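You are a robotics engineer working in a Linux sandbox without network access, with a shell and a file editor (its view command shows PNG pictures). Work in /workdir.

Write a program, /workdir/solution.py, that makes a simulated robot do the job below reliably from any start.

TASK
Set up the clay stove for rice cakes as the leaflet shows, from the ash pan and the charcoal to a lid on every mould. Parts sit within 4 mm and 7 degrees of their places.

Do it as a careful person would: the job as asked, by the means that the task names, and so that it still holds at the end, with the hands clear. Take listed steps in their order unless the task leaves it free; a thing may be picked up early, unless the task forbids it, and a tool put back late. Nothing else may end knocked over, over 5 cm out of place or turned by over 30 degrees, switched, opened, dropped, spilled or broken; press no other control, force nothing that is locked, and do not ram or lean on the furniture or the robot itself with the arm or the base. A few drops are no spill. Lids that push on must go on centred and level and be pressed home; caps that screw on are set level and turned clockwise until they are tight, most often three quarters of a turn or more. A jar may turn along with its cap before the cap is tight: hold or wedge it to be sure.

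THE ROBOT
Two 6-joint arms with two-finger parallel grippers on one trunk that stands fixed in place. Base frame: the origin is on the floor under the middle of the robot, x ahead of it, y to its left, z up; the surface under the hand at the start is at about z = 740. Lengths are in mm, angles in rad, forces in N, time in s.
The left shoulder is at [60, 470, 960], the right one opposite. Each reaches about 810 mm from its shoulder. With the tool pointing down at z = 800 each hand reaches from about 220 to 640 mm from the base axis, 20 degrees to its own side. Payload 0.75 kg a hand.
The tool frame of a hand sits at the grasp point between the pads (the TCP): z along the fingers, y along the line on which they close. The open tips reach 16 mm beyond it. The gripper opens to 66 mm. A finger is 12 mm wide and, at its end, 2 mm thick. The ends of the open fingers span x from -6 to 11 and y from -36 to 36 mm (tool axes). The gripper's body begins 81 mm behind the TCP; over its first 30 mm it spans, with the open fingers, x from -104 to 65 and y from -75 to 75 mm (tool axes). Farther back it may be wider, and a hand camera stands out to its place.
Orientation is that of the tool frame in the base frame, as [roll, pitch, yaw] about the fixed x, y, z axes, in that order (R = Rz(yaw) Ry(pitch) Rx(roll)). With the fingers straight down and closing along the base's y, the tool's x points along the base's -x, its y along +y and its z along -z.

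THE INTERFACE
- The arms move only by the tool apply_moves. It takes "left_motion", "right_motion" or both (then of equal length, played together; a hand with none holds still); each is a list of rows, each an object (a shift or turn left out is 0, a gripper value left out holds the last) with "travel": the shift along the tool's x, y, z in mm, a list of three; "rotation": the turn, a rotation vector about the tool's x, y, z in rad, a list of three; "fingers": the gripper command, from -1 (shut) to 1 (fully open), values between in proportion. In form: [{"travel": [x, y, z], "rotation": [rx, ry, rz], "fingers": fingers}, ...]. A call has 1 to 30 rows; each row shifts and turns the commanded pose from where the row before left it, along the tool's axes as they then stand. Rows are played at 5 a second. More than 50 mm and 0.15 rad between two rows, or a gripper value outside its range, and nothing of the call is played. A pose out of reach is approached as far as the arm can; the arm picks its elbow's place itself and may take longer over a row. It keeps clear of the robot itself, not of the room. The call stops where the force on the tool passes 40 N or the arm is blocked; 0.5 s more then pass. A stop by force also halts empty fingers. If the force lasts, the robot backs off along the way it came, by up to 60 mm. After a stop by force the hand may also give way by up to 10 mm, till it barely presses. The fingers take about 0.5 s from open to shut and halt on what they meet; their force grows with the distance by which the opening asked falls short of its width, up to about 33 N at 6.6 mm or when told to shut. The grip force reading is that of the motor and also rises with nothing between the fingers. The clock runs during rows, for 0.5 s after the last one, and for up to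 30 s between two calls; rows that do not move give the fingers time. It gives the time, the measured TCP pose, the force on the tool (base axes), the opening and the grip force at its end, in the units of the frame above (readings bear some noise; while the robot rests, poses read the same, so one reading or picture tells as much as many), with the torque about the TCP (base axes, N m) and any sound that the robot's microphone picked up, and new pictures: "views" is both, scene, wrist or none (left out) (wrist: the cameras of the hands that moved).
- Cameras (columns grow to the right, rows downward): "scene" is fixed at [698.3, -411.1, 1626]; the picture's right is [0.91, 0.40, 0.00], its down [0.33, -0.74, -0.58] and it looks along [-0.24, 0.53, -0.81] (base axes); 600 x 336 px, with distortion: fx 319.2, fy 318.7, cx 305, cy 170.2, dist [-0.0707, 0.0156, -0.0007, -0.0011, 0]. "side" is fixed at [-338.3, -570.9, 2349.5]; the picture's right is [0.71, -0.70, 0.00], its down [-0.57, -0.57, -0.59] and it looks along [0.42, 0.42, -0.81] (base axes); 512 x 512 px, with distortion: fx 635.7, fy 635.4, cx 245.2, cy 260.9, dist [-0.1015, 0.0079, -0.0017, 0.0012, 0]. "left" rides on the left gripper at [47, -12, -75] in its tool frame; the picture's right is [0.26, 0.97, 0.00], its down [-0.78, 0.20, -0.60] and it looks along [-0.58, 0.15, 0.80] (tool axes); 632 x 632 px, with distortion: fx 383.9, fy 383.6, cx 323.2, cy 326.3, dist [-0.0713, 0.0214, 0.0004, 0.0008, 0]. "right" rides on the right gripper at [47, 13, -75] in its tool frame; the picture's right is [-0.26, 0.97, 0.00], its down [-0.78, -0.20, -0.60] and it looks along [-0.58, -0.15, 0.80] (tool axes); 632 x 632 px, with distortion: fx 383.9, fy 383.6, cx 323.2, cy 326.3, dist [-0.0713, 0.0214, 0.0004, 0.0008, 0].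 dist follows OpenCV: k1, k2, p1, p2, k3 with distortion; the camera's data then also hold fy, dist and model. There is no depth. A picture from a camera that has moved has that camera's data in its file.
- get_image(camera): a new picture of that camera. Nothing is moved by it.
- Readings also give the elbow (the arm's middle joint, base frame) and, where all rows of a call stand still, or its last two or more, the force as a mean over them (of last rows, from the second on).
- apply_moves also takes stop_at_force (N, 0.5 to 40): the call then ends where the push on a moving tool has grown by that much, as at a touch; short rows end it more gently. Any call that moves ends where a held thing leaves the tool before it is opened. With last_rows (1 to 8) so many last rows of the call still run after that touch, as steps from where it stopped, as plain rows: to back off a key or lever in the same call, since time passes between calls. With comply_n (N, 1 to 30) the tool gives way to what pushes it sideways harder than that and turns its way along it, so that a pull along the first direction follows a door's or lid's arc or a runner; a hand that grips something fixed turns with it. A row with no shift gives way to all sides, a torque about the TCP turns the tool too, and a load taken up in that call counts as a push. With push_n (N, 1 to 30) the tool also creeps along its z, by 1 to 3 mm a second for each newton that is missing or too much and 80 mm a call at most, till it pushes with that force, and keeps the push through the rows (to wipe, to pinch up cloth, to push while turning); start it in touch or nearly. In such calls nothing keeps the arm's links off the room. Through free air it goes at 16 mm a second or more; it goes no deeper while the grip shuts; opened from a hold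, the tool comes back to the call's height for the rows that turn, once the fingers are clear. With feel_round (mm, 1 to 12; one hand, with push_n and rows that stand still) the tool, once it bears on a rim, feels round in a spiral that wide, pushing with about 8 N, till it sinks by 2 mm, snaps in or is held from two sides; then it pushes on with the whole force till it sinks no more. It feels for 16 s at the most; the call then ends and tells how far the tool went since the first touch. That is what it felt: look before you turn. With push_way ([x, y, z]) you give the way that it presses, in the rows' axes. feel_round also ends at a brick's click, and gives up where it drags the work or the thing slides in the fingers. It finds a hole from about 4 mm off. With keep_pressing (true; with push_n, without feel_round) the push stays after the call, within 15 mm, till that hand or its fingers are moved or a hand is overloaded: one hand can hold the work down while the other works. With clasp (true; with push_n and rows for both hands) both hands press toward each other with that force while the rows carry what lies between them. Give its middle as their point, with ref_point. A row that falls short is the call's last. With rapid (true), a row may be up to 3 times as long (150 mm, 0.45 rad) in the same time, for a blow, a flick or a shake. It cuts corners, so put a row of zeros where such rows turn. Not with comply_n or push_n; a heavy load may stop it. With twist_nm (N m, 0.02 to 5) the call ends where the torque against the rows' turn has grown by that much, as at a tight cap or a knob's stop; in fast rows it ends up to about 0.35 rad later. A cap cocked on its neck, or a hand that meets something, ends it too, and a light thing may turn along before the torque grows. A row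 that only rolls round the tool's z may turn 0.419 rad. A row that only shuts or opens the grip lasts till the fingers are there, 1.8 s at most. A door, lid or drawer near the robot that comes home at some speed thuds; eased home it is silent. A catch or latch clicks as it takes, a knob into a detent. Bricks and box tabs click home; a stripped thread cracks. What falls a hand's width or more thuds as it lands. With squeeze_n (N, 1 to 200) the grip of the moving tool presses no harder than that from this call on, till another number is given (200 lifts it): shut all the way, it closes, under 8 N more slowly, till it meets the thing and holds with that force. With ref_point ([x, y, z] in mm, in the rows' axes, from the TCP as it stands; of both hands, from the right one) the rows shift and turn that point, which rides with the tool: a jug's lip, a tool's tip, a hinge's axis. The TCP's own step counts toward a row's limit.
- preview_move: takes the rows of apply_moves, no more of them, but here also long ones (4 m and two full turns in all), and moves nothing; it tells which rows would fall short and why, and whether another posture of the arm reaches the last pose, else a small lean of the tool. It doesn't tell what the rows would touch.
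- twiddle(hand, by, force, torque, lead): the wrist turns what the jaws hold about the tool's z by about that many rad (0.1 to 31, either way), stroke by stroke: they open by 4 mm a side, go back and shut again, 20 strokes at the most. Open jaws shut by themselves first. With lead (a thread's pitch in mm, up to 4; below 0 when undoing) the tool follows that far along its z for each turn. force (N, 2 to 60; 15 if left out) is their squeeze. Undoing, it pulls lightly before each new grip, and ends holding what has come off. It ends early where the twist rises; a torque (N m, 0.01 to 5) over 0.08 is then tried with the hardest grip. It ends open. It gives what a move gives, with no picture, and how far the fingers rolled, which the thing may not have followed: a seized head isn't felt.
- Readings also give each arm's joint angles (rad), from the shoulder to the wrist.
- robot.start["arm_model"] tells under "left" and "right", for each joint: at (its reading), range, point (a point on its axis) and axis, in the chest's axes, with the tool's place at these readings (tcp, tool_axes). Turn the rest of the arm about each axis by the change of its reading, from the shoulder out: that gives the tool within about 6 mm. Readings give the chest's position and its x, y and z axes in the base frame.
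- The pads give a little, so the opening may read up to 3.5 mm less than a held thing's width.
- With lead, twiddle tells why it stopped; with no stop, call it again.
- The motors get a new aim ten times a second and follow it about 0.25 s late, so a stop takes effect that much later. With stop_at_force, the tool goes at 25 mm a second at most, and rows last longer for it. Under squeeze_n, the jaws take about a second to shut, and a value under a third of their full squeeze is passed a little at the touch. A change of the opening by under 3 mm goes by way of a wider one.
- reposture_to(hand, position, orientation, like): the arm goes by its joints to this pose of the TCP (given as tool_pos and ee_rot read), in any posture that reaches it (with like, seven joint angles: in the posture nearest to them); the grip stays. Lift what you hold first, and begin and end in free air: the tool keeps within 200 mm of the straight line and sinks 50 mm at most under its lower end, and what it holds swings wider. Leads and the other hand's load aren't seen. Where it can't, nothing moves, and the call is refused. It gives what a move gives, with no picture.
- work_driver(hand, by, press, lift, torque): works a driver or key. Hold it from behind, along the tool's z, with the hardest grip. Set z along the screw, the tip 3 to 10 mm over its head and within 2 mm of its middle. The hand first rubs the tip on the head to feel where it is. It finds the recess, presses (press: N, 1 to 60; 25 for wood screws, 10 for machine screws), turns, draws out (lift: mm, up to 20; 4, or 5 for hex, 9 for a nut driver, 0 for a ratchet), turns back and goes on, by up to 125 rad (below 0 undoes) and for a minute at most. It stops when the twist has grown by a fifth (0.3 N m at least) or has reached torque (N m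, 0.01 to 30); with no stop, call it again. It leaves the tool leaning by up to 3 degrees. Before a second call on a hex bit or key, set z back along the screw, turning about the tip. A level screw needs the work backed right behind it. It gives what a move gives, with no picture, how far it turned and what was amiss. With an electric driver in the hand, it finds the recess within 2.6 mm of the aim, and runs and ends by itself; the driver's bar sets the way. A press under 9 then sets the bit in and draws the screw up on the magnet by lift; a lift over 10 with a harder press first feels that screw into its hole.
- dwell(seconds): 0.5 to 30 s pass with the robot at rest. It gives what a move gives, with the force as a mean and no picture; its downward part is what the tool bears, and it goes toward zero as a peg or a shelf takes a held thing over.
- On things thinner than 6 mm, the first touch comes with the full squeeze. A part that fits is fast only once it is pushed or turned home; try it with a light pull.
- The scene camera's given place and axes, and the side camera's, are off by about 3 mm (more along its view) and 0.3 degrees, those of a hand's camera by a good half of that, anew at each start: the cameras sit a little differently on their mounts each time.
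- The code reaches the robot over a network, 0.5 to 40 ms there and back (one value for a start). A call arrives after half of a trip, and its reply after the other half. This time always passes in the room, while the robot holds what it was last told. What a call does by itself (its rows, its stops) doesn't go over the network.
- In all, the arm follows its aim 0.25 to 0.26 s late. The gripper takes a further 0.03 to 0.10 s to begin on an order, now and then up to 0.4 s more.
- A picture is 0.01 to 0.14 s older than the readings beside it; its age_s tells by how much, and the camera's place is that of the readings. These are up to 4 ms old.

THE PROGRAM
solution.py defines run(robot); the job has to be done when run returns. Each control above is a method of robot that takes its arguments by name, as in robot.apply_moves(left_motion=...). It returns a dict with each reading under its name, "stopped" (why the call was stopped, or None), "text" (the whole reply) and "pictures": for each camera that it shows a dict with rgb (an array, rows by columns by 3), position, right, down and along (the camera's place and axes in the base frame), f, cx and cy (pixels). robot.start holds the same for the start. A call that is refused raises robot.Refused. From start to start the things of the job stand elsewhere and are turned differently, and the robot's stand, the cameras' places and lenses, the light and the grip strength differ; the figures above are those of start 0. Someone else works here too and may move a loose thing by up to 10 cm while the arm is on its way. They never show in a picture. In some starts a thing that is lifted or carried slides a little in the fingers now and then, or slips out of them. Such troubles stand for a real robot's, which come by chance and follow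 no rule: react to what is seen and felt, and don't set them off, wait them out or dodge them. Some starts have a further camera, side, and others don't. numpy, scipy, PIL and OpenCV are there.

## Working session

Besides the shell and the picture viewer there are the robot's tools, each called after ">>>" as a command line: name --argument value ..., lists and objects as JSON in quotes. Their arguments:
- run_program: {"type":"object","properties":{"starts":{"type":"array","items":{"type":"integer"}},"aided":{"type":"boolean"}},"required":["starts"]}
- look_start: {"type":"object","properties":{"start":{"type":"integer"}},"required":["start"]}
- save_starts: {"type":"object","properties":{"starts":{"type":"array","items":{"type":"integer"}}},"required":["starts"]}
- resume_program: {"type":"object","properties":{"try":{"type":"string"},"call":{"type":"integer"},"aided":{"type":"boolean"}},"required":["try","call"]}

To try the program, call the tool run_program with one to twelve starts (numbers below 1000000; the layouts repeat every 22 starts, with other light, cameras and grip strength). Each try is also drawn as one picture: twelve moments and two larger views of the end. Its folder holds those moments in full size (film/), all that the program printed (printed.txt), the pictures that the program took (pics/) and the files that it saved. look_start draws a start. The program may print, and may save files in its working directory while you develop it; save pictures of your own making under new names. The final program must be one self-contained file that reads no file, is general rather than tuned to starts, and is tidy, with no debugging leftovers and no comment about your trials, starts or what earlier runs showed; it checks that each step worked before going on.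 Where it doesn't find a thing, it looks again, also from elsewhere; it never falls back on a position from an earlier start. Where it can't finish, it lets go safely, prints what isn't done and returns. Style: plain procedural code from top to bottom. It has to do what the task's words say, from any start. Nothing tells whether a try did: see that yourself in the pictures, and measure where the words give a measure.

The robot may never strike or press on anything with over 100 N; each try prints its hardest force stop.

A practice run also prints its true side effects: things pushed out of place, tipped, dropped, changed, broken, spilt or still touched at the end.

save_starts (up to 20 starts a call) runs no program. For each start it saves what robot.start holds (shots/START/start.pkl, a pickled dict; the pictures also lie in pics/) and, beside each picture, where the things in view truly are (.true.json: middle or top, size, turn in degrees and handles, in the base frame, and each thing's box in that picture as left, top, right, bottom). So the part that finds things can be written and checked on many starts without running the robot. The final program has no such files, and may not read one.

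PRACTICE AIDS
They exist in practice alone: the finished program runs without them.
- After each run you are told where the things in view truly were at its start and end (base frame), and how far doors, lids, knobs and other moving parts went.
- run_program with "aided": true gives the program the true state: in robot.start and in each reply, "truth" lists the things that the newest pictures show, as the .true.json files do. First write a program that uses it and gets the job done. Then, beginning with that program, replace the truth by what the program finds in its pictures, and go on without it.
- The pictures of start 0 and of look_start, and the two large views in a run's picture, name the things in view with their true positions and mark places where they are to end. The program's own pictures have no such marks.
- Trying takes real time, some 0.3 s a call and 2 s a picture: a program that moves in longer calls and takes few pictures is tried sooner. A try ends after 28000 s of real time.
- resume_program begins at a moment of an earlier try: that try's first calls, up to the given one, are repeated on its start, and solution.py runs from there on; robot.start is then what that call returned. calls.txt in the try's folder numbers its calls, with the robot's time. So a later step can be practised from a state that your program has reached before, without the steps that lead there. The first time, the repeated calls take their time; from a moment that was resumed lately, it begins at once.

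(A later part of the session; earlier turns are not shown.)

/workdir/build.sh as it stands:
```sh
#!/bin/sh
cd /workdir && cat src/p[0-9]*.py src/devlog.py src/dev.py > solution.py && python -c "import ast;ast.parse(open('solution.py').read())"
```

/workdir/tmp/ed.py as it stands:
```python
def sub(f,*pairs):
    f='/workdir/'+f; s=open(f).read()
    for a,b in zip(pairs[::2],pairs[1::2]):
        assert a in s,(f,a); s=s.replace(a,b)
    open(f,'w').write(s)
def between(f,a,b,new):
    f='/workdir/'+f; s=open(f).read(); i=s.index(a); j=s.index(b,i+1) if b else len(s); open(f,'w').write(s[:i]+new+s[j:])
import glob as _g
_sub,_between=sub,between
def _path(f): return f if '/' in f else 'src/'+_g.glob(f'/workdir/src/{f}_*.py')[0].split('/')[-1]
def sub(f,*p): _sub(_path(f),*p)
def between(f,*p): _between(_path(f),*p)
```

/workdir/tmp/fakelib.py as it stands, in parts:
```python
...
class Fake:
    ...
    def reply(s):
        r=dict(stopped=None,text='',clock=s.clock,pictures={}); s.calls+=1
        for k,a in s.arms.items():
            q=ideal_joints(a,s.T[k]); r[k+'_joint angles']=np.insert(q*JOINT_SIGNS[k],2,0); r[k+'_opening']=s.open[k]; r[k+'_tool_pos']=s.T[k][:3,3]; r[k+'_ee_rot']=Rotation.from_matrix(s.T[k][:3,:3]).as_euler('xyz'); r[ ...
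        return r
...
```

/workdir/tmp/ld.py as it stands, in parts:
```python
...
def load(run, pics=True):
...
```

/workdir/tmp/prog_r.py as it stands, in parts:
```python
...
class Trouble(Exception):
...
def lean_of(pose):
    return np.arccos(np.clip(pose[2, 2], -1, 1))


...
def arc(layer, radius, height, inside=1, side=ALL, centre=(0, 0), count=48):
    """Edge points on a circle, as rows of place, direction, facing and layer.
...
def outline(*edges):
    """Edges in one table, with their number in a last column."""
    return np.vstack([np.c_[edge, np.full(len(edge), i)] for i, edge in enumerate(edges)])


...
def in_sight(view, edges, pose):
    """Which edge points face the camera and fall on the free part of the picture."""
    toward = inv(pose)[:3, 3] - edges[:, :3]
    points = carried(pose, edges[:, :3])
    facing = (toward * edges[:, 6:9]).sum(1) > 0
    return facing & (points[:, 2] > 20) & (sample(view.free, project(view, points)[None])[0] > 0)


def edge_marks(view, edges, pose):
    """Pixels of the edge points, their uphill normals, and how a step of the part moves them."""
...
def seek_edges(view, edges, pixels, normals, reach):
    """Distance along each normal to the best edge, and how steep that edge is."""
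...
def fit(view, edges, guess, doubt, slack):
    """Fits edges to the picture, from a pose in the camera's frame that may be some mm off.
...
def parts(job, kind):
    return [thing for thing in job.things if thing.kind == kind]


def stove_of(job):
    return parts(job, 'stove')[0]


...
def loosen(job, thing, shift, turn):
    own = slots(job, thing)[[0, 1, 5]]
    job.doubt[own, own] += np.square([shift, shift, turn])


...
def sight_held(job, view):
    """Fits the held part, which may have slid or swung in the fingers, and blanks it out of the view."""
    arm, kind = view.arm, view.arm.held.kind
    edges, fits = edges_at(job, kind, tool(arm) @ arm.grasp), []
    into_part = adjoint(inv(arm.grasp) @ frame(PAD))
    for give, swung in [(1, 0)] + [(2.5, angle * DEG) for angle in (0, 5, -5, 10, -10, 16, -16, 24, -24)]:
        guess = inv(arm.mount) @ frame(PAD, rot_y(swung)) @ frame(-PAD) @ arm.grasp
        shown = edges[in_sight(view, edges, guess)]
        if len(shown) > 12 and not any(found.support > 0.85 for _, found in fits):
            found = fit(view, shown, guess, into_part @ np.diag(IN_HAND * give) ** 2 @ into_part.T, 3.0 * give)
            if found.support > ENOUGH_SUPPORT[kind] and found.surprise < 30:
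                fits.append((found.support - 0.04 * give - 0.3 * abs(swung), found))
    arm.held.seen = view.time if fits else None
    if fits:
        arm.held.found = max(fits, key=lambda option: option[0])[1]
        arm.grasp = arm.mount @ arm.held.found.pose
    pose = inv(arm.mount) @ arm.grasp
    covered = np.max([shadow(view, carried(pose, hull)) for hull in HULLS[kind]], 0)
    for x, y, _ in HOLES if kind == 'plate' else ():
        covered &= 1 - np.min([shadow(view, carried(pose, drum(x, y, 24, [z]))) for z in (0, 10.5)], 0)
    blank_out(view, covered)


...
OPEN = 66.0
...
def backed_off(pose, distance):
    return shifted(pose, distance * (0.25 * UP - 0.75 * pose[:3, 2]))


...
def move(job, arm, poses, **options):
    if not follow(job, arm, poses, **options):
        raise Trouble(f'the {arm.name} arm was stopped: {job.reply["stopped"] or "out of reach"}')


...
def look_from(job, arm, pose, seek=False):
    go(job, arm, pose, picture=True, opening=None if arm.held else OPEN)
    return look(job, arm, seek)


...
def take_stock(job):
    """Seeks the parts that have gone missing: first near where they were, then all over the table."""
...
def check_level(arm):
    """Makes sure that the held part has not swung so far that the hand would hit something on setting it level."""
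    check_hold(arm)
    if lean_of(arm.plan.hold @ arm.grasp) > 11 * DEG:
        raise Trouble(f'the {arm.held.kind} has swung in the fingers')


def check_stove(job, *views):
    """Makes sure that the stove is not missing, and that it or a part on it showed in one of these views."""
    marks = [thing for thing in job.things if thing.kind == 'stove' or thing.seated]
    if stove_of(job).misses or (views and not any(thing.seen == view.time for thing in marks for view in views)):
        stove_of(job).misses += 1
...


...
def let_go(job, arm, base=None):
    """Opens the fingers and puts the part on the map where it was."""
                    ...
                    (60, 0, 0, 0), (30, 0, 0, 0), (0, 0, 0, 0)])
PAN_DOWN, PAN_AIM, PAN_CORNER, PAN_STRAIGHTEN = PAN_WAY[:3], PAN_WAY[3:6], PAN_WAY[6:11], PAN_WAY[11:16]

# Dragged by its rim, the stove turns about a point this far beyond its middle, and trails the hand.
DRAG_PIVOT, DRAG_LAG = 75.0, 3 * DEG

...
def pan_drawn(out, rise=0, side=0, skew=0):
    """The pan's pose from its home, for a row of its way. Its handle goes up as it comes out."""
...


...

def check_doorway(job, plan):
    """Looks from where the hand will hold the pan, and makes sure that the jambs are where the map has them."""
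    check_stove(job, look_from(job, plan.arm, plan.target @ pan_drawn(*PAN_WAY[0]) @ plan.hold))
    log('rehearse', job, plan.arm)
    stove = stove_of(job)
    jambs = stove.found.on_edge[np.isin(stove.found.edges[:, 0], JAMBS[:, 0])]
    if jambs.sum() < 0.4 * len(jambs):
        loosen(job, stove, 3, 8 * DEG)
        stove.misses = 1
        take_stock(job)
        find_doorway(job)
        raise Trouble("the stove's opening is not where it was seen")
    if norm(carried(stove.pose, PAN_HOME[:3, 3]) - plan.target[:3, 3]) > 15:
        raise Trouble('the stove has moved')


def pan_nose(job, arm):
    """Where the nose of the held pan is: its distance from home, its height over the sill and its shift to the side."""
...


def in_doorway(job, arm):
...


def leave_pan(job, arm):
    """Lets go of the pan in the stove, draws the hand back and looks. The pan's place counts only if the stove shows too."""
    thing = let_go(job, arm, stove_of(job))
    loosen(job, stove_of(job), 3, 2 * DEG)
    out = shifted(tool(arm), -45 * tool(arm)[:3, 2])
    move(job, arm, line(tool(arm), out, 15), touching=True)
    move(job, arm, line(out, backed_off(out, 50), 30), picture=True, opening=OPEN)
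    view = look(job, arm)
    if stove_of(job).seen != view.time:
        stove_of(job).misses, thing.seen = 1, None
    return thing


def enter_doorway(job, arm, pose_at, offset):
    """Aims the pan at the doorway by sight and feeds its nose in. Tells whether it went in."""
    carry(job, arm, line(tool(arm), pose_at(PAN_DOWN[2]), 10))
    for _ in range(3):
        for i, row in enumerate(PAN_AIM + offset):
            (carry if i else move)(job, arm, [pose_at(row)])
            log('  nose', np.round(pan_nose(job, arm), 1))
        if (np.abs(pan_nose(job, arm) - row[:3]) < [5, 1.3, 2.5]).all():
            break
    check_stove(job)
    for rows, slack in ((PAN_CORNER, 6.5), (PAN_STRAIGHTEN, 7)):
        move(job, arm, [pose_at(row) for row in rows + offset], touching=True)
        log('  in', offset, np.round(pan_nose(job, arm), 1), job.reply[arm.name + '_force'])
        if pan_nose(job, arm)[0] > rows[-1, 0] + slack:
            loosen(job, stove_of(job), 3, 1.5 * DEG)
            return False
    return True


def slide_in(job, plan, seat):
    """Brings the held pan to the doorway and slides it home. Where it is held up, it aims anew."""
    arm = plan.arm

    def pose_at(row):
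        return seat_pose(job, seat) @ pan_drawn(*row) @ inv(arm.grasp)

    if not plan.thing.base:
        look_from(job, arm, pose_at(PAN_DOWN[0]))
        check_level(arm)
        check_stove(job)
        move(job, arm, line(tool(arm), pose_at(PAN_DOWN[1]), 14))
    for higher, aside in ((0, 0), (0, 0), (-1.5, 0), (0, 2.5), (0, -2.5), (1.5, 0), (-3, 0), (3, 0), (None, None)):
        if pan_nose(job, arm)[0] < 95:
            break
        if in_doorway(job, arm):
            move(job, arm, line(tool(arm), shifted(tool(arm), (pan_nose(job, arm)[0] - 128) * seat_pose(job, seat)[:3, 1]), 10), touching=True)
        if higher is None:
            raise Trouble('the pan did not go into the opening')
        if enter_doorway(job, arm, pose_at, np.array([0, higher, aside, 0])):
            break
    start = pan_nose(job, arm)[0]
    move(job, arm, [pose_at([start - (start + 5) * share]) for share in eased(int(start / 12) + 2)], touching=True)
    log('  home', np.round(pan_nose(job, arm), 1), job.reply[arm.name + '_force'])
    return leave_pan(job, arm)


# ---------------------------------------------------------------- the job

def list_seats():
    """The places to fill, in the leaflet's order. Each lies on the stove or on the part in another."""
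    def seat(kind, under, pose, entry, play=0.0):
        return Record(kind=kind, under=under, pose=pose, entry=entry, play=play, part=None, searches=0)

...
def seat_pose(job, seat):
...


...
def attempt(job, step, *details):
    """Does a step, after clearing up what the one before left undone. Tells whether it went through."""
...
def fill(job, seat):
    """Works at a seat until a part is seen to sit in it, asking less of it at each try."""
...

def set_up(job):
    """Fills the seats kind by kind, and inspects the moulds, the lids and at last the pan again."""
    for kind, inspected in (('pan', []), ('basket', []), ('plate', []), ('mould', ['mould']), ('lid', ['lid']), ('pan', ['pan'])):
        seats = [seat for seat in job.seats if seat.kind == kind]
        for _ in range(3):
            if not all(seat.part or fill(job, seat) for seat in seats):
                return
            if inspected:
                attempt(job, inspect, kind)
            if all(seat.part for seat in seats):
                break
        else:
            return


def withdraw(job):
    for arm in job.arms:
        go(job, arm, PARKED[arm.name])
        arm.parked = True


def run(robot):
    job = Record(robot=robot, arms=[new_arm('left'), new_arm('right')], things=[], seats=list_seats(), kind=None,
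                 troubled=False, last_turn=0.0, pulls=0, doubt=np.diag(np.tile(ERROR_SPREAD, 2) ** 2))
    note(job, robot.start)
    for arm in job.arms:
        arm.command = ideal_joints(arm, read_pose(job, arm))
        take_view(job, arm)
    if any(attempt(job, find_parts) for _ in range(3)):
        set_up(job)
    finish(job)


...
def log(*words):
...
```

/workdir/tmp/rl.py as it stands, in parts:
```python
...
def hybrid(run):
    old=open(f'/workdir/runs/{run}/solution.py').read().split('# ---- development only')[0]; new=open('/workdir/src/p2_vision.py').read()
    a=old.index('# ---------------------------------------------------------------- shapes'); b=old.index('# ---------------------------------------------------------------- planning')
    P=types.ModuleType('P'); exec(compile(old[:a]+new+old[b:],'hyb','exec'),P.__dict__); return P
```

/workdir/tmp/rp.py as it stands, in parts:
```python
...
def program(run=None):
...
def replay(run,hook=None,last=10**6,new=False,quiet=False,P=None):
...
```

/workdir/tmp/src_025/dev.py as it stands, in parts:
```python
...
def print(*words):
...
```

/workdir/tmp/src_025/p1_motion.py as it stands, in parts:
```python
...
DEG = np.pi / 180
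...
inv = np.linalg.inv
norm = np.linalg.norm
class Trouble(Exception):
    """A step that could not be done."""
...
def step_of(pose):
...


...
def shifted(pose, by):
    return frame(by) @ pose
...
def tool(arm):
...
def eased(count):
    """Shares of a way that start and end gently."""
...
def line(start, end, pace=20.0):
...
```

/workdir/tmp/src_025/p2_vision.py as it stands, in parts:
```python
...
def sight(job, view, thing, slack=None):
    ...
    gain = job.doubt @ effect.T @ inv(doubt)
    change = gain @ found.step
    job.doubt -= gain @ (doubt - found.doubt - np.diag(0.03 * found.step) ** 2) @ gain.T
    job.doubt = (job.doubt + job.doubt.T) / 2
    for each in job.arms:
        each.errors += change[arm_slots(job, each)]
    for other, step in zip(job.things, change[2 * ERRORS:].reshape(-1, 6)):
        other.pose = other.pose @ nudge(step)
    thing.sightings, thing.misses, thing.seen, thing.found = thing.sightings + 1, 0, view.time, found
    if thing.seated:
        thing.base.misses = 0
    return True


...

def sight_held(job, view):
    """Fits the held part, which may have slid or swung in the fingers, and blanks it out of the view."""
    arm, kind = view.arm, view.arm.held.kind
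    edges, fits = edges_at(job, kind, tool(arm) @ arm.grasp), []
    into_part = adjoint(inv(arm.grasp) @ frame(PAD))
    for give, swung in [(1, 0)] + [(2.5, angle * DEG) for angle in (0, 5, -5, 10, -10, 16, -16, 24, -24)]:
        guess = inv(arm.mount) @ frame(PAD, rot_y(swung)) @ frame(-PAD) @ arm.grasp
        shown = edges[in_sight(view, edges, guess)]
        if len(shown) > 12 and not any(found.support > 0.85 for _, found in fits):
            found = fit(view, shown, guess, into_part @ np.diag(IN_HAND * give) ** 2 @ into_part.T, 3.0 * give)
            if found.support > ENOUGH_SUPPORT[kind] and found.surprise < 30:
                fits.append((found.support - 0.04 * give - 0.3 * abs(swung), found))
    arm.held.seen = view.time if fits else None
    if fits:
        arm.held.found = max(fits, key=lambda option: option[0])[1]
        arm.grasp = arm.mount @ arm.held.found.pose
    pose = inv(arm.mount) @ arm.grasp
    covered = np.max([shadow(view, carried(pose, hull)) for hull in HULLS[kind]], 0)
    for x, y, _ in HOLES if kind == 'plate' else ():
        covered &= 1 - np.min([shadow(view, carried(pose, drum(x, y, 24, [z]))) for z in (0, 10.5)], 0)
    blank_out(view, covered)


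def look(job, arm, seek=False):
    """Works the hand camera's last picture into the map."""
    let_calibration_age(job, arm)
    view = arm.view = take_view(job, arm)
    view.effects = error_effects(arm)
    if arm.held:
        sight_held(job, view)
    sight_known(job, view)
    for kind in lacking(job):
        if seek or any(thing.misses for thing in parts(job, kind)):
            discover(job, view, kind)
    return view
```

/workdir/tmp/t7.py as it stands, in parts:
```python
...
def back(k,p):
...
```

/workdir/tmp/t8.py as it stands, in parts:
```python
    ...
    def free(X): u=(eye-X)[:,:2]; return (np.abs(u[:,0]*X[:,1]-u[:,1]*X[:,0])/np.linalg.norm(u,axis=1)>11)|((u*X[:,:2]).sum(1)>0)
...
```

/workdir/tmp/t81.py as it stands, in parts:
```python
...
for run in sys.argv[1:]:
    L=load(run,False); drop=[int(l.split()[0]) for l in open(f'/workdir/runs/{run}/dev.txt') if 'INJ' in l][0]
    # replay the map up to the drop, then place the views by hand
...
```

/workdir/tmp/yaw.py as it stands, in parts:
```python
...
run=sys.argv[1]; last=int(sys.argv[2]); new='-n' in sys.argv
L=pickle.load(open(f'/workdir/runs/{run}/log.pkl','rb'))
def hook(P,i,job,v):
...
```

View /workdir/tmp/m.png

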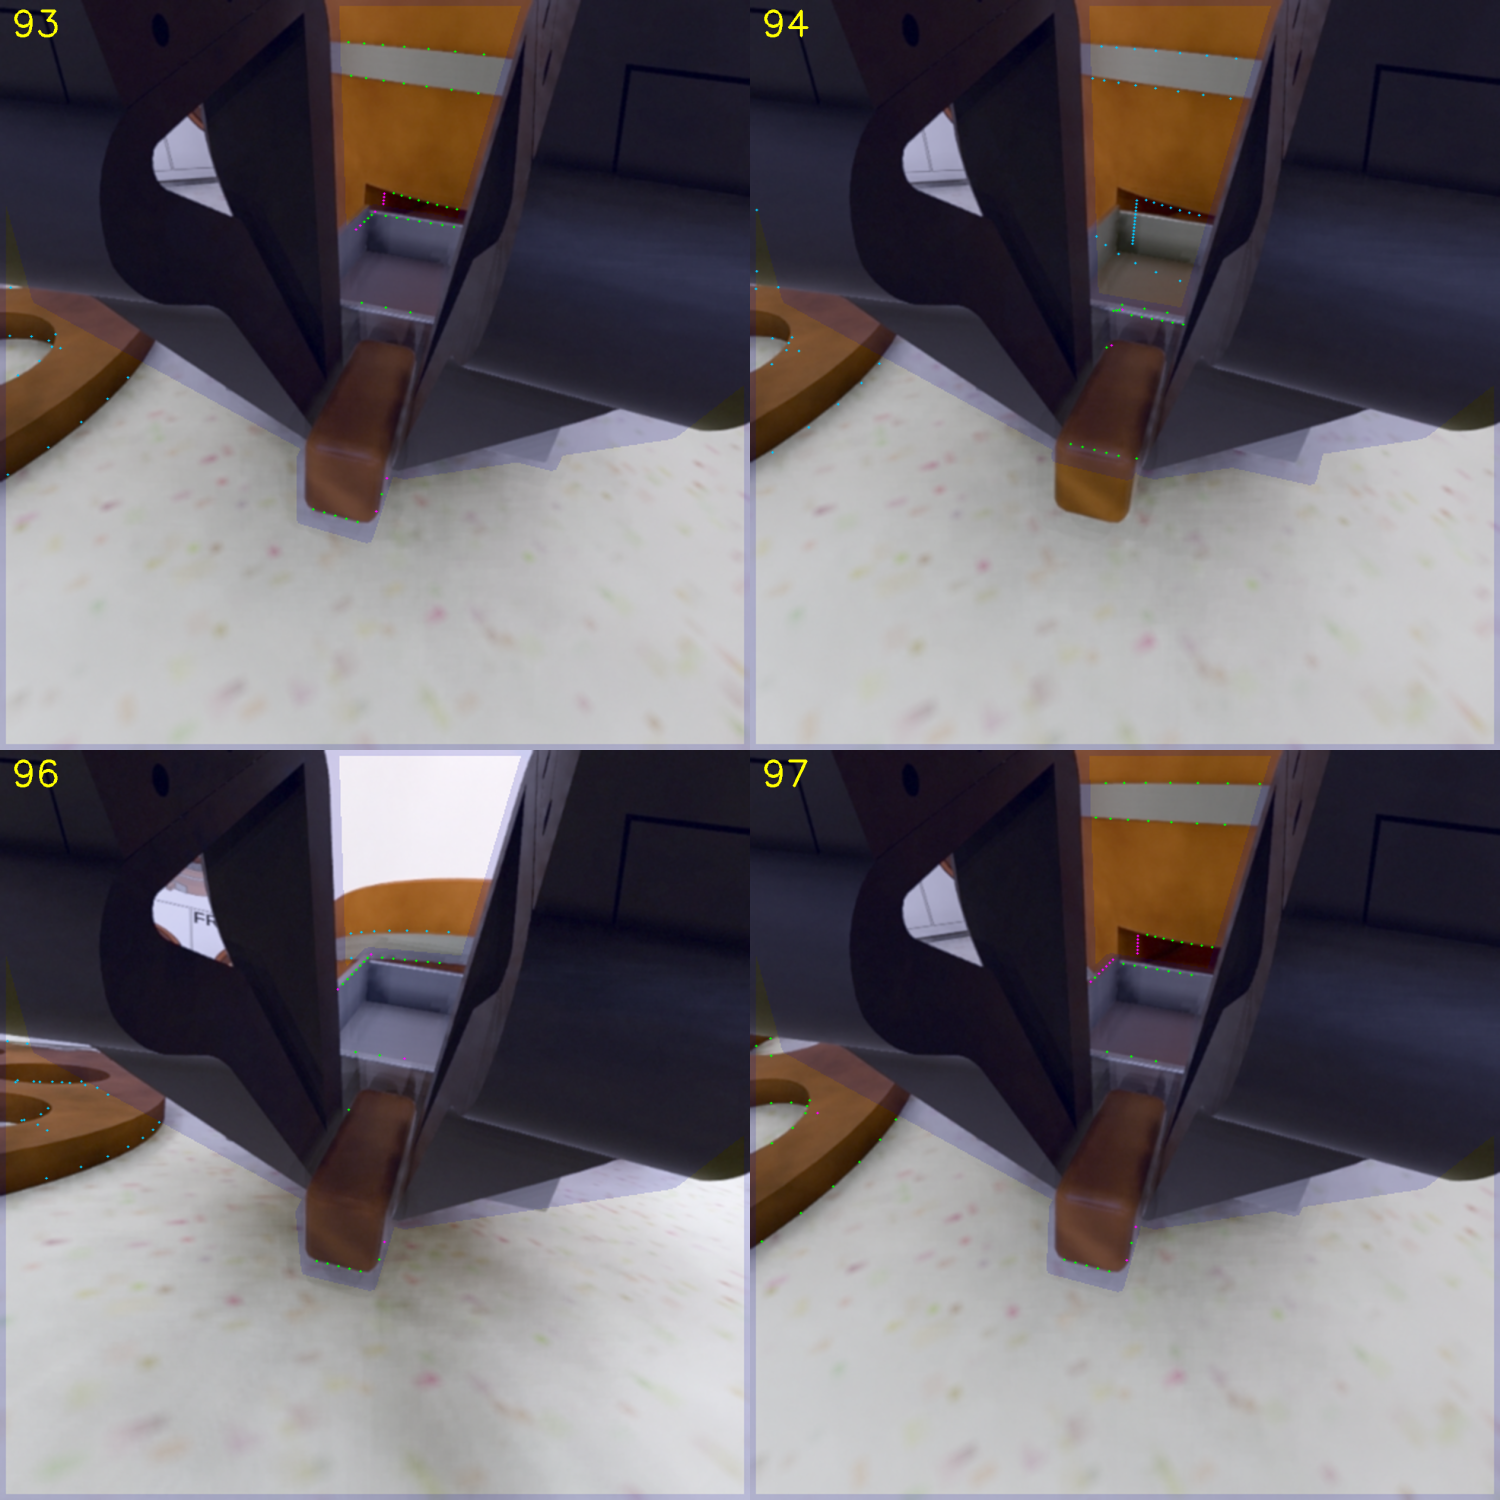

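```bash
cd /workdir/tmp; cat > e102.py <<'EOF'
from ed import *
sub('p2', "fits.append((found.support - 0.04 * give - 0.3 * abs(swung), found))",
 "fits.append((found.support - 0.04 * give - 0.55 * norm(step_of(inv(arm.grasp) @ arm.mount @ found.pose)[3:]), found))")
sub('p4', '''def check_doorway(job, plan):''', '''def doubt_stove(job):
    """Marks the stove to be measured afresh by its notches, as it may have been pushed round."""
    loosen(job, stove_of(job), 4, 5 * DEG)
    stove_of(job).misses = 1


def check_doorway(job, plan):''',
'''        loosen(job, stove, 3, 8 * DEG)
        stove.misses = 1
        take_stock(job)''', '''        doubt_stove(job)
        take_stock(job)''',
'''    if jambs.sum() < 0.4 * len(jambs):''', '''    if jambs.sum() < 0.55 * len(jambs):''',
'''            loosen(job, stove_of(job), 3, 1.5 * DEG)
            return False''', '''            loosen(job, stove_of(job), 3, 0.5 * DEG)
            return False''',
'''PAN_DOWN, PAN_AIM,''', '''PAN_DOWN, PAN_AIM,''',
'''
# Dragged by its rim''', '''
# Changes to that way for second tries.
PAN_RETRIES = np.array([(0, 0, 0, 0), (0, -1.5, 0, 0), (0, 1.5, 0, 0), (0, 0, 2.5, 0), (0, 0, -2.5, 0), (0, -3, 0, 0), (0, 3, 0, 0)])

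# Dragged by its rim''')
between('p4', 'def leave_pan(', 'def enter_doorway(', '''def leave_pan(job, arm):
    """Lets go of the pan in the stove and draws the hand back."""
    thing = let_go(job, arm, stove_of(job))
    doubt_stove(job)
    thing.misses = 1
    out = shifted(tool(arm), -45 * tool(arm)[:3, 2])
    move(job, arm, line(tool(arm), out, 15), touching=True)
    move(job, arm, line(out, backed_off(out, 50), 30), opening=OPEN)
    return thing


''')
between('p4', 'def slide_in(', None, '''def slide_in(job, plan, seat):
    """Brings the held pan to the doorway and slides it home. Where it is held up, it draws back and aims once more."""
    arm = plan.arm

    def pose_at(row):
        return seat_pose(job, seat) @ pan_drawn(*row) @ inv(arm.grasp)

    def draw_back():
        if in_doorway(job, arm):
            by = (pan_nose(job, arm)[0] - PAN_DOWN[-1, 0]) * seat_pose(job, seat)[:3, 1]
            move(job, arm, line(tool(arm), shifted(tool(arm), by), 10), touching=True)

    if not plan.thing.base:
        look_from(job, arm, pose_at(PAN_DOWN[0]))
        check_level(arm)
        check_stove(job)
        move(job, arm, line(tool(arm), pose_at(PAN_DOWN[1]), 14))
    if pan_nose(job, arm)[0] > 95:
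        for offset in (0, PAN_RETRIES[job.refusals % len(PAN_RETRIES)]):
            draw_back()
            if enter_doorway(job, arm, pose_at, offset):
                break
        else:
            draw_back()
            doubt_stove(job)
            job.refusals += 1
            raise Trouble('the pan did not go into the opening')
    start = pan_nose(job, arm)[0]
    move(job, arm, [pose_at([start - (start + 5) * share]) for share in eased(int(start / 12) + 2)], touching=True)
    log('  home', np.round(pan_nose(job, arm), 1), job.reply[arm.name + '_force'])
    return leave_pan(job, arm)
''')
sub('p5', 'last_turn=0.0, pulls=0, doubt', 'last_turn=0.0, pulls=0, refusals=0, doubt')
between('p5', 'def set_up(', 'def withdraw(', '''def set_up(job):
    """Fills the seats kind by kind and inspects them, and at last inspects the pan once more."""
    for kind in ('pan', 'basket', 'plate', 'mould', 'lid', 'pan'):
        seats = [seat for seat in job.seats if seat.kind == kind]
        for _ in range(3):
            if not all(seat.part or fill(job, seat) for seat in seats):
                return
            if kind not in ('basket', 'plate'):
                attempt(job, inspect, kind)
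            if all(seat.part for seat in seats):
                break
        else:
            return


''')
EOF
python e102.py; cd ..; ./build.sh; grep -n "fingers" src/p1_motion.py | head; for d in runs/02[2349]_*; do awk -v d=$(basename $d) '/  hold/ { s=$0; sub(/^[^[]*\[ */,"",s); sub(/\].*/,"",s); n=split(s,v," "); if (v[4]^2+v[5]^2>36) printf "%s:%s(%.0f) ", d, $1, sqrt(v[4]^2+v[5]^2) }' $d/dev.txt 2>/dev/null; done | cut -c1-2500
```

```text
284:        rows[0]['fingers'] = opening / 33 - 1
347:    """Sets the fingers to an opening and gives them time."""
348:    send(job, arm, [{'fingers': opening / 33 - 1}])
022_start83:61(10) 022_start83:63(10) 022_start83:64(10) 022_start83:76(9) 023_start101:51(8) 023_start101:52(8) 023_start93:109(7) 023_start93:110(7) 023_start93:111(7) 023_start94:104(7) 023_start94:413(7) 023_start96:79(20) 023_start98:49(22) 024_start104:76(12) 024_start106:406(11) 024_start106:407(13) 024_start106:410(11) 024_start97:324(20) 024_start97:327(24) 029_start120:52(15) 029_start120:91(7) 029_start120:93(7) 029_start120:94(16) 029_start120:96(10) 029_start120:97(7) 029_start120:99(7) 029_start120:100(7) 029_start120:105(9) 029_start120:106(10) 029_start120:108(10) 029_start120:109(9) 029_start120:111(10) 029_start120:112(10) 029_start120:400(17) 029_start122:100(9) 029_start122:101(9) 029_start122:102(9) 029_start125:38(7) 
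```

```bash
cd /workdir/tmp; cat > heldcmp.py <<'EOF'
import sys,re; from rp import *
run=sys.argv[1]; last=int(sys.argv[2]); P=program(run)
src=open('/workdir/src/p2_vision.py').read(); f=src[src.index('def sight_held'):src.index('def look(')]
old=P.sight_held; exec(f.replace('def sight_held','def sight_held2').replace('view.time','view'),P.__dict__)
L=pickle.load(open(f'/workdir/runs/{run}/log.pkl','rb')); n=[0,0]
def both(job,view):
    a=view.arm; g=a.grasp.copy(); fr=view.free.copy()
    P.sight_held2(job,view); new=a.grasp.copy(); a.grasp=g; view.free=fr
    old(job,view); d=np.linalg.norm(P.step_of(P.inv(new)@a.grasp)[3:])/P.DEG; n[0]+=1
    if d>1.5:
        i=job.robot.i; t=[t for t in L[i][2].get('truth') or [] if a.held.kind in t['name'].split()[-1] and np.linalg.norm(t['centre']-(P.tool(a)@new)[:3,3])<50]
        print(run,i,a.held.kind,'lean old %.1f new %.1f'%tuple(P.lean_of(P.tool(a)@x)/P.DEG for x in (a.grasp,new)),'true',[x['tilt'] for x in t])
P.sight_held=both
replay(run,None,last,quiet=True,P=P); print(run,'held views',n[0])
EOF
printf '022_start83 80\n023_start101 60\n023_start96 85\n023_start98 55\n024_start104 85\n029_start120 115\n029_start122 110\n024_start106 415\n024_start97 330\n023_start93 115\n' | OMP_NUM_THREADS=1 xargs -P 2 -L 1 python heldcmp.py 2>&1 | cut -c1-160
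```

```text
022_start83 61 pan lean old 6.6 new 2.0 true [1]
022_start83 held views 18
023_start101 47 pan lean old 4.8 new 4.9 true [5]
023_start101 held views 5
the plate is not where it was seen
the left arm was stopped: stopped in row 9 (left hand): the held thing left the tool; the commanded pose is now the measured one
the left arm was stopped: stopped in row 5 (left hand): the force on the tool passed its limit at 54 N (the readings are from after the stop); the commanded pos
the left arm was stopped: stopped in row 3 (left hand): the force on the tool passed its limit at 61 N (the readings are from after the stop); the commanded pos
the left arm was stopped: stopped in row 3 (left hand): the force on the tool passed its limit at 51 N (the readings are from after the stop); the commanded pos
the left arm was stopped: stopped in row 3 (left hand): the force on the tool passed its limit at 55 N (the readings are from after the stop); the commanded pos
the left arm was stopped: stopped in row 3 (left hand): the force on the tool passed its limit at 50 N (the readings are from after the stop); the commanded pos
the left arm was stopped: stopped in row 4 (left hand): the force on the tool passed its limit at 52 N (the readings are from after the stop); the commanded pos
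the left arm was stopped: stopped in row 4 (left hand): the force on the tool passed its limit at 50 N (the readings are from after the stop); the commanded pos
the left arm was stopped: stopped in row 4 (left hand): the force on the tool passed its limit at 48 N (the readings are from after the stop); the commanded pos
the left arm was stopped: stopped in row 4 (left hand): the force on the tool passed its limit at 52 N (the readings are from after the stop); the commanded pos
the left arm was stopped: stopped in row 4 (left hand): the force on the tool passed its limit at 47 N (the readings are from after the stop); the commanded pos
the left arm was stopped: stopped in row 4 (left hand): the force on the tool passed its limit at 40 N (the readings are from after the stop); the commanded pos
Not done: 1 plate, 1 basket, 1 pan, 7 mould, 7 lid
023_start96 held views 4
023_start98 held views 4
029_start120 94 pan lean old 24.6 new 1.5 true [2]
029_start120 held views 33
024_start104 held views 5
029_start122 held views 13
the left arm was stopped: stopped in row 11 (left hand): the held thing left the tool; the commanded pose is now the measured one
the fingers landed on the lid
the lid has swung in the fingers
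024_start97 held views 51
the fingers missed the mould
the mould is not where it was seen
the lid has swung in the fingers
024_start106 held views 55
023_start93 held views 13
```

```bash
cd /workdir; awk '$1>=62 && $1<=76' runs/029_start127/dev.txt | cut -c1-150;  awk '$1>=155 && $1<=168' runs/029_start129/dev.txt | cut -c1-150; cd tmp; python rp.py 029_start127 63 64 68 72
```

```text
62   sits pan [-1.8 -0.6  1.3] astray 8.5 lean 0.1 turn 0.3 L t22 [st82 pa88] S0.89
63 take L t0 [] basket [296 728 740] S0.62 clock 143
64 take L t0 [] basket [296 728 740] UNSEEN clock 144
64 !! the basket is not where it was seen
68 take L t0 [] basket [262 688 740] UNSEEN clock 150
68 !! the basket is not where it was seen
72 take L t0 [] basket [260 686 740] S0.61 clock 156
73 take L t0 [] basket [260 685 740] S0.62 clock 158
75   sink 0.2
155   down [-0.1  0.6  2.9] tips -1.4
158   sits mould [0.3 0.  0.2] astray 1.2 lean 0.9 turn 0.0 L t10 [st89 pl97 mo93 mo100 mo96] S0.97
159 take L t32 [] mould [ 265 -158  740] S1.00 clock 280
159 !! the mould has moved
163 take L t32 [] mould [ 264 -182  740] S1.00 clock 285
163 !! the mould has moved
167 take L t32 [] mould [ 266 -183  740] S0.97 clock 291
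63 tilt 0.4 [298. 729. 897.] [('plate', 0.98), ('basket', 0.62)]
64 tilt 0.5 [298. 729. 846.] [('plate', 0.93), ('basket', 0.57)]
the basket is not where it was seen
68 tilt 0.3 [262. 691. 897.] [('plate', 0.96), ('basket', 0.64)]
the basket is not where it was seen
72 tilt 0.4 [262. 686. 897.] [('plate', 0.95), ('basket', 0.61)]
```

View /workdir/tmp/m.png

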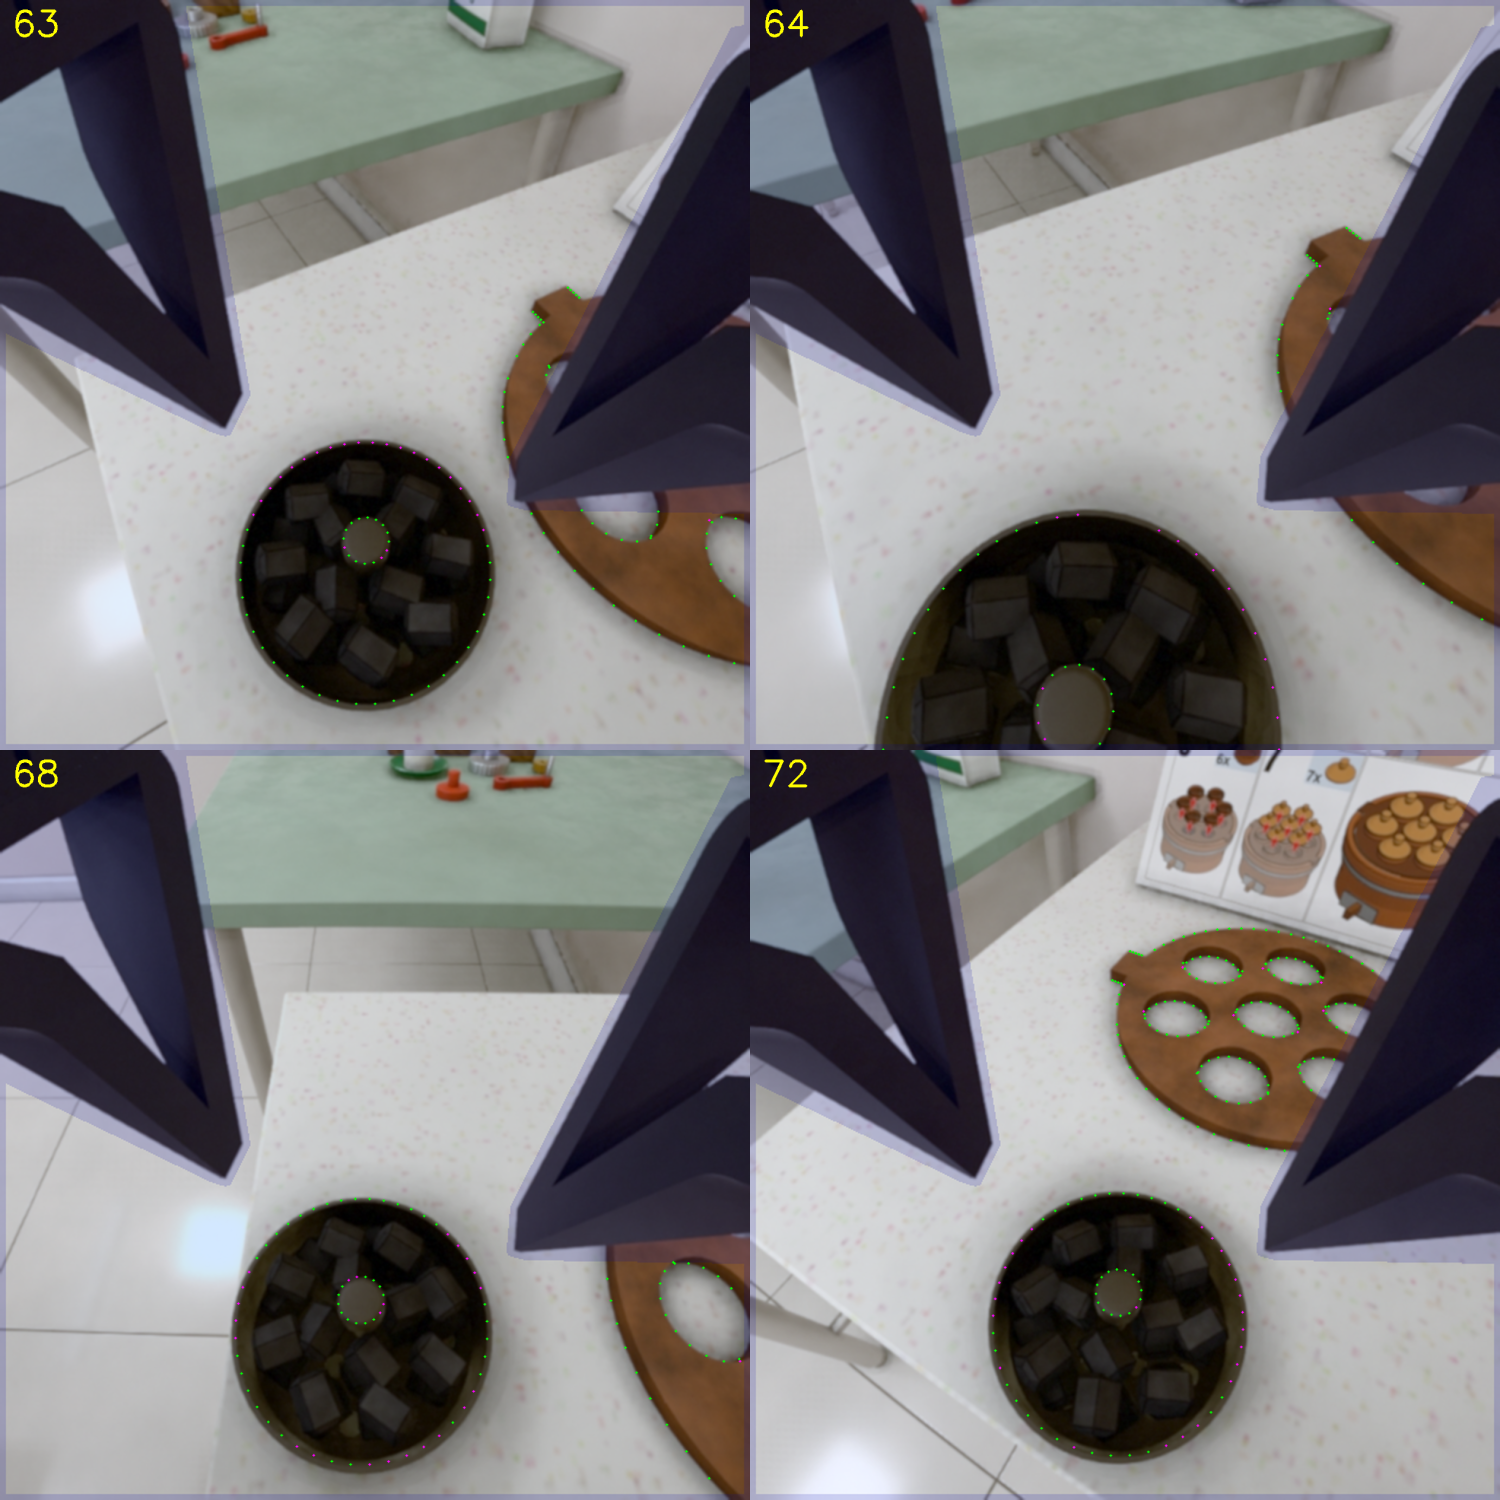

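```bash
cd /workdir/tmp; cat > basketcmp.py <<'EOF'
import sys,re; from rp import *
run=sys.argv[1]; P=program(run)
txt=open(f'/workdir/runs/{run}/dev.txt').read().split('\n'); last=max(int(l.split()[0]) for l in txt if ' take ' in l and 'basket [' in l)+5
E=P.outline(P.arc(P.BLACK,53.6,0,1,P.NEAR),P.arc(P.LIGHT,54.8,32.2,1,P.NEAR),*P.BASKET_TOP,P.arc(P.LIGHT,54.8,32.2,-1,P.FAR)); out=[]
def hook(P,i,job,v):
    for t in P.parts(job,'basket'):
        if t.seen==v.time and not t.base:
            g=t.found.pose; e=E[P.in_sight(v,E,g)]
            f=P.fit(v,e,g,np.diag([3,3,1,.01,.01,.01])**2,5); m=e[:,10]==4
            if m.sum()>5:
                px,n,_=P.edge_marks(v,e[m],f.pose); off,st=P.seek_edges(v,e[m],px,n,4)
                out.append('%d:%.2f>%.2f(%.2f,%+.1fmm)'%(i,t.found.support,f.support,f.on_edge[m].mean(),np.median(off)*g[2,3]/384))
replay(run,hook,last,quiet=True,P=P); print(run[-3:],' '.join(out))
EOF
for r in 029_start121 029_start122 029_start123 029_start124 029_start125 029_start127 029_start128 029_start129 024_start102 024_start105 024_start107 022_start85; do echo $r; done | OMP_NUM_THREADS=1 xargs -P 2 -L 1 python basketcmp.py 2>&1 | grep "^[0-9t]*[0-9] " | cut -c1-260
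```

```text
122 4:0.80>0.81(1.00,-1.5mm) 73:0.77>0.77(1.00,-0.3mm) 74:0.82>0.81(1.00,-0.3mm)
121 4:0.75>0.81(1.00,-1.4mm) 65:0.59>0.64(0.88,-0.8mm) 66:0.58>0.64(0.93,-0.7mm) 93:0.70>0.80(0.96,-0.2mm) 94:0.75>0.82(0.93,-0.1mm)
123 4:0.68>0.77(1.00,-1.2mm) 42:0.65>0.72(1.00,-0.8mm) 43:0.69>0.70(0.92,-0.9mm) 48:0.57>0.61(0.82,-0.7mm) 68:0.64>0.81(1.00,-0.2mm) 69:0.75>0.88(1.00,-0.2mm)
124 4:0.69>0.77(1.00,-1.2mm) 41:0.63>0.71(1.00,-0.7mm) 42:0.60>0.63(0.88,-0.9mm) 63:0.83>0.77(1.00,-0.3mm) 64:0.77>0.80(1.00,-0.3mm)
125 4:0.71>0.79(1.00,-1.1mm) 50:0.73>0.86(1.00,-0.2mm) 51:0.82>0.92(1.00,-0.3mm)
127 4:0.74>0.78(1.00,-1.4mm) 29:0.79>0.80(1.00,-0.8mm) 30:0.68>0.67(0.93,-0.7mm) 34:0.86>0.75(1.00,-0.7mm) 39:0.74>0.75(1.00,-1.0mm) 41:0.67>0.59(0.89,-0.8mm) 42:0.70>0.59(0.89,-0.8mm) 63:0.62>0.79(1.00,-0.2mm) 64:0.57>0.95(1.00,-0.2mm) 68:0.64>0.67(1.00,-0.3m
128 4:0.78>0.81(1.00,-1.5mm) 23:0.62>0.68(0.92,-0.7mm) 24:0.72>0.73(0.85,-0.9mm) 41:0.72>0.74(1.00,-0.2mm) 42:0.77>0.68(0.50,-0.8mm)
129 4:0.74>0.81(1.00,-1.3mm) 50:0.76>0.77(0.96,-0.8mm) 51:0.80>0.77(0.78,-0.9mm) 55:0.55>0.61(0.67,-0.8mm) 72:0.83>0.94(1.00,-0.2mm) 73:0.95>0.95(1.00,-0.2mm)
102 4:0.75>0.83(1.00,-1.3mm) 41:0.60>0.68(1.00,-0.7mm) 42:0.59>0.63(0.88,-0.7mm) 60:0.86>0.81(1.00,-0.3mm) 61:0.81>0.86(1.00,-0.3mm)
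105 4:0.75>0.83(1.00,-1.3mm) 40:0.89>0.90(1.00,-1.0mm) 60:0.72>0.87(1.00,-0.1mm) 61:0.89>0.94(1.00,-0.2mm)
t85 
107 4:0.68>0.79(1.00,-1.4mm) 50:0.75>0.72(1.00,-0.9mm) 51:0.63>0.65(0.93,-0.8mm) 55:0.61>0.61(0.87,-0.8mm) 81:0.78>0.73(1.00,-0.3mm) 82:0.79>0.81(1.00,-0.3mm)
```

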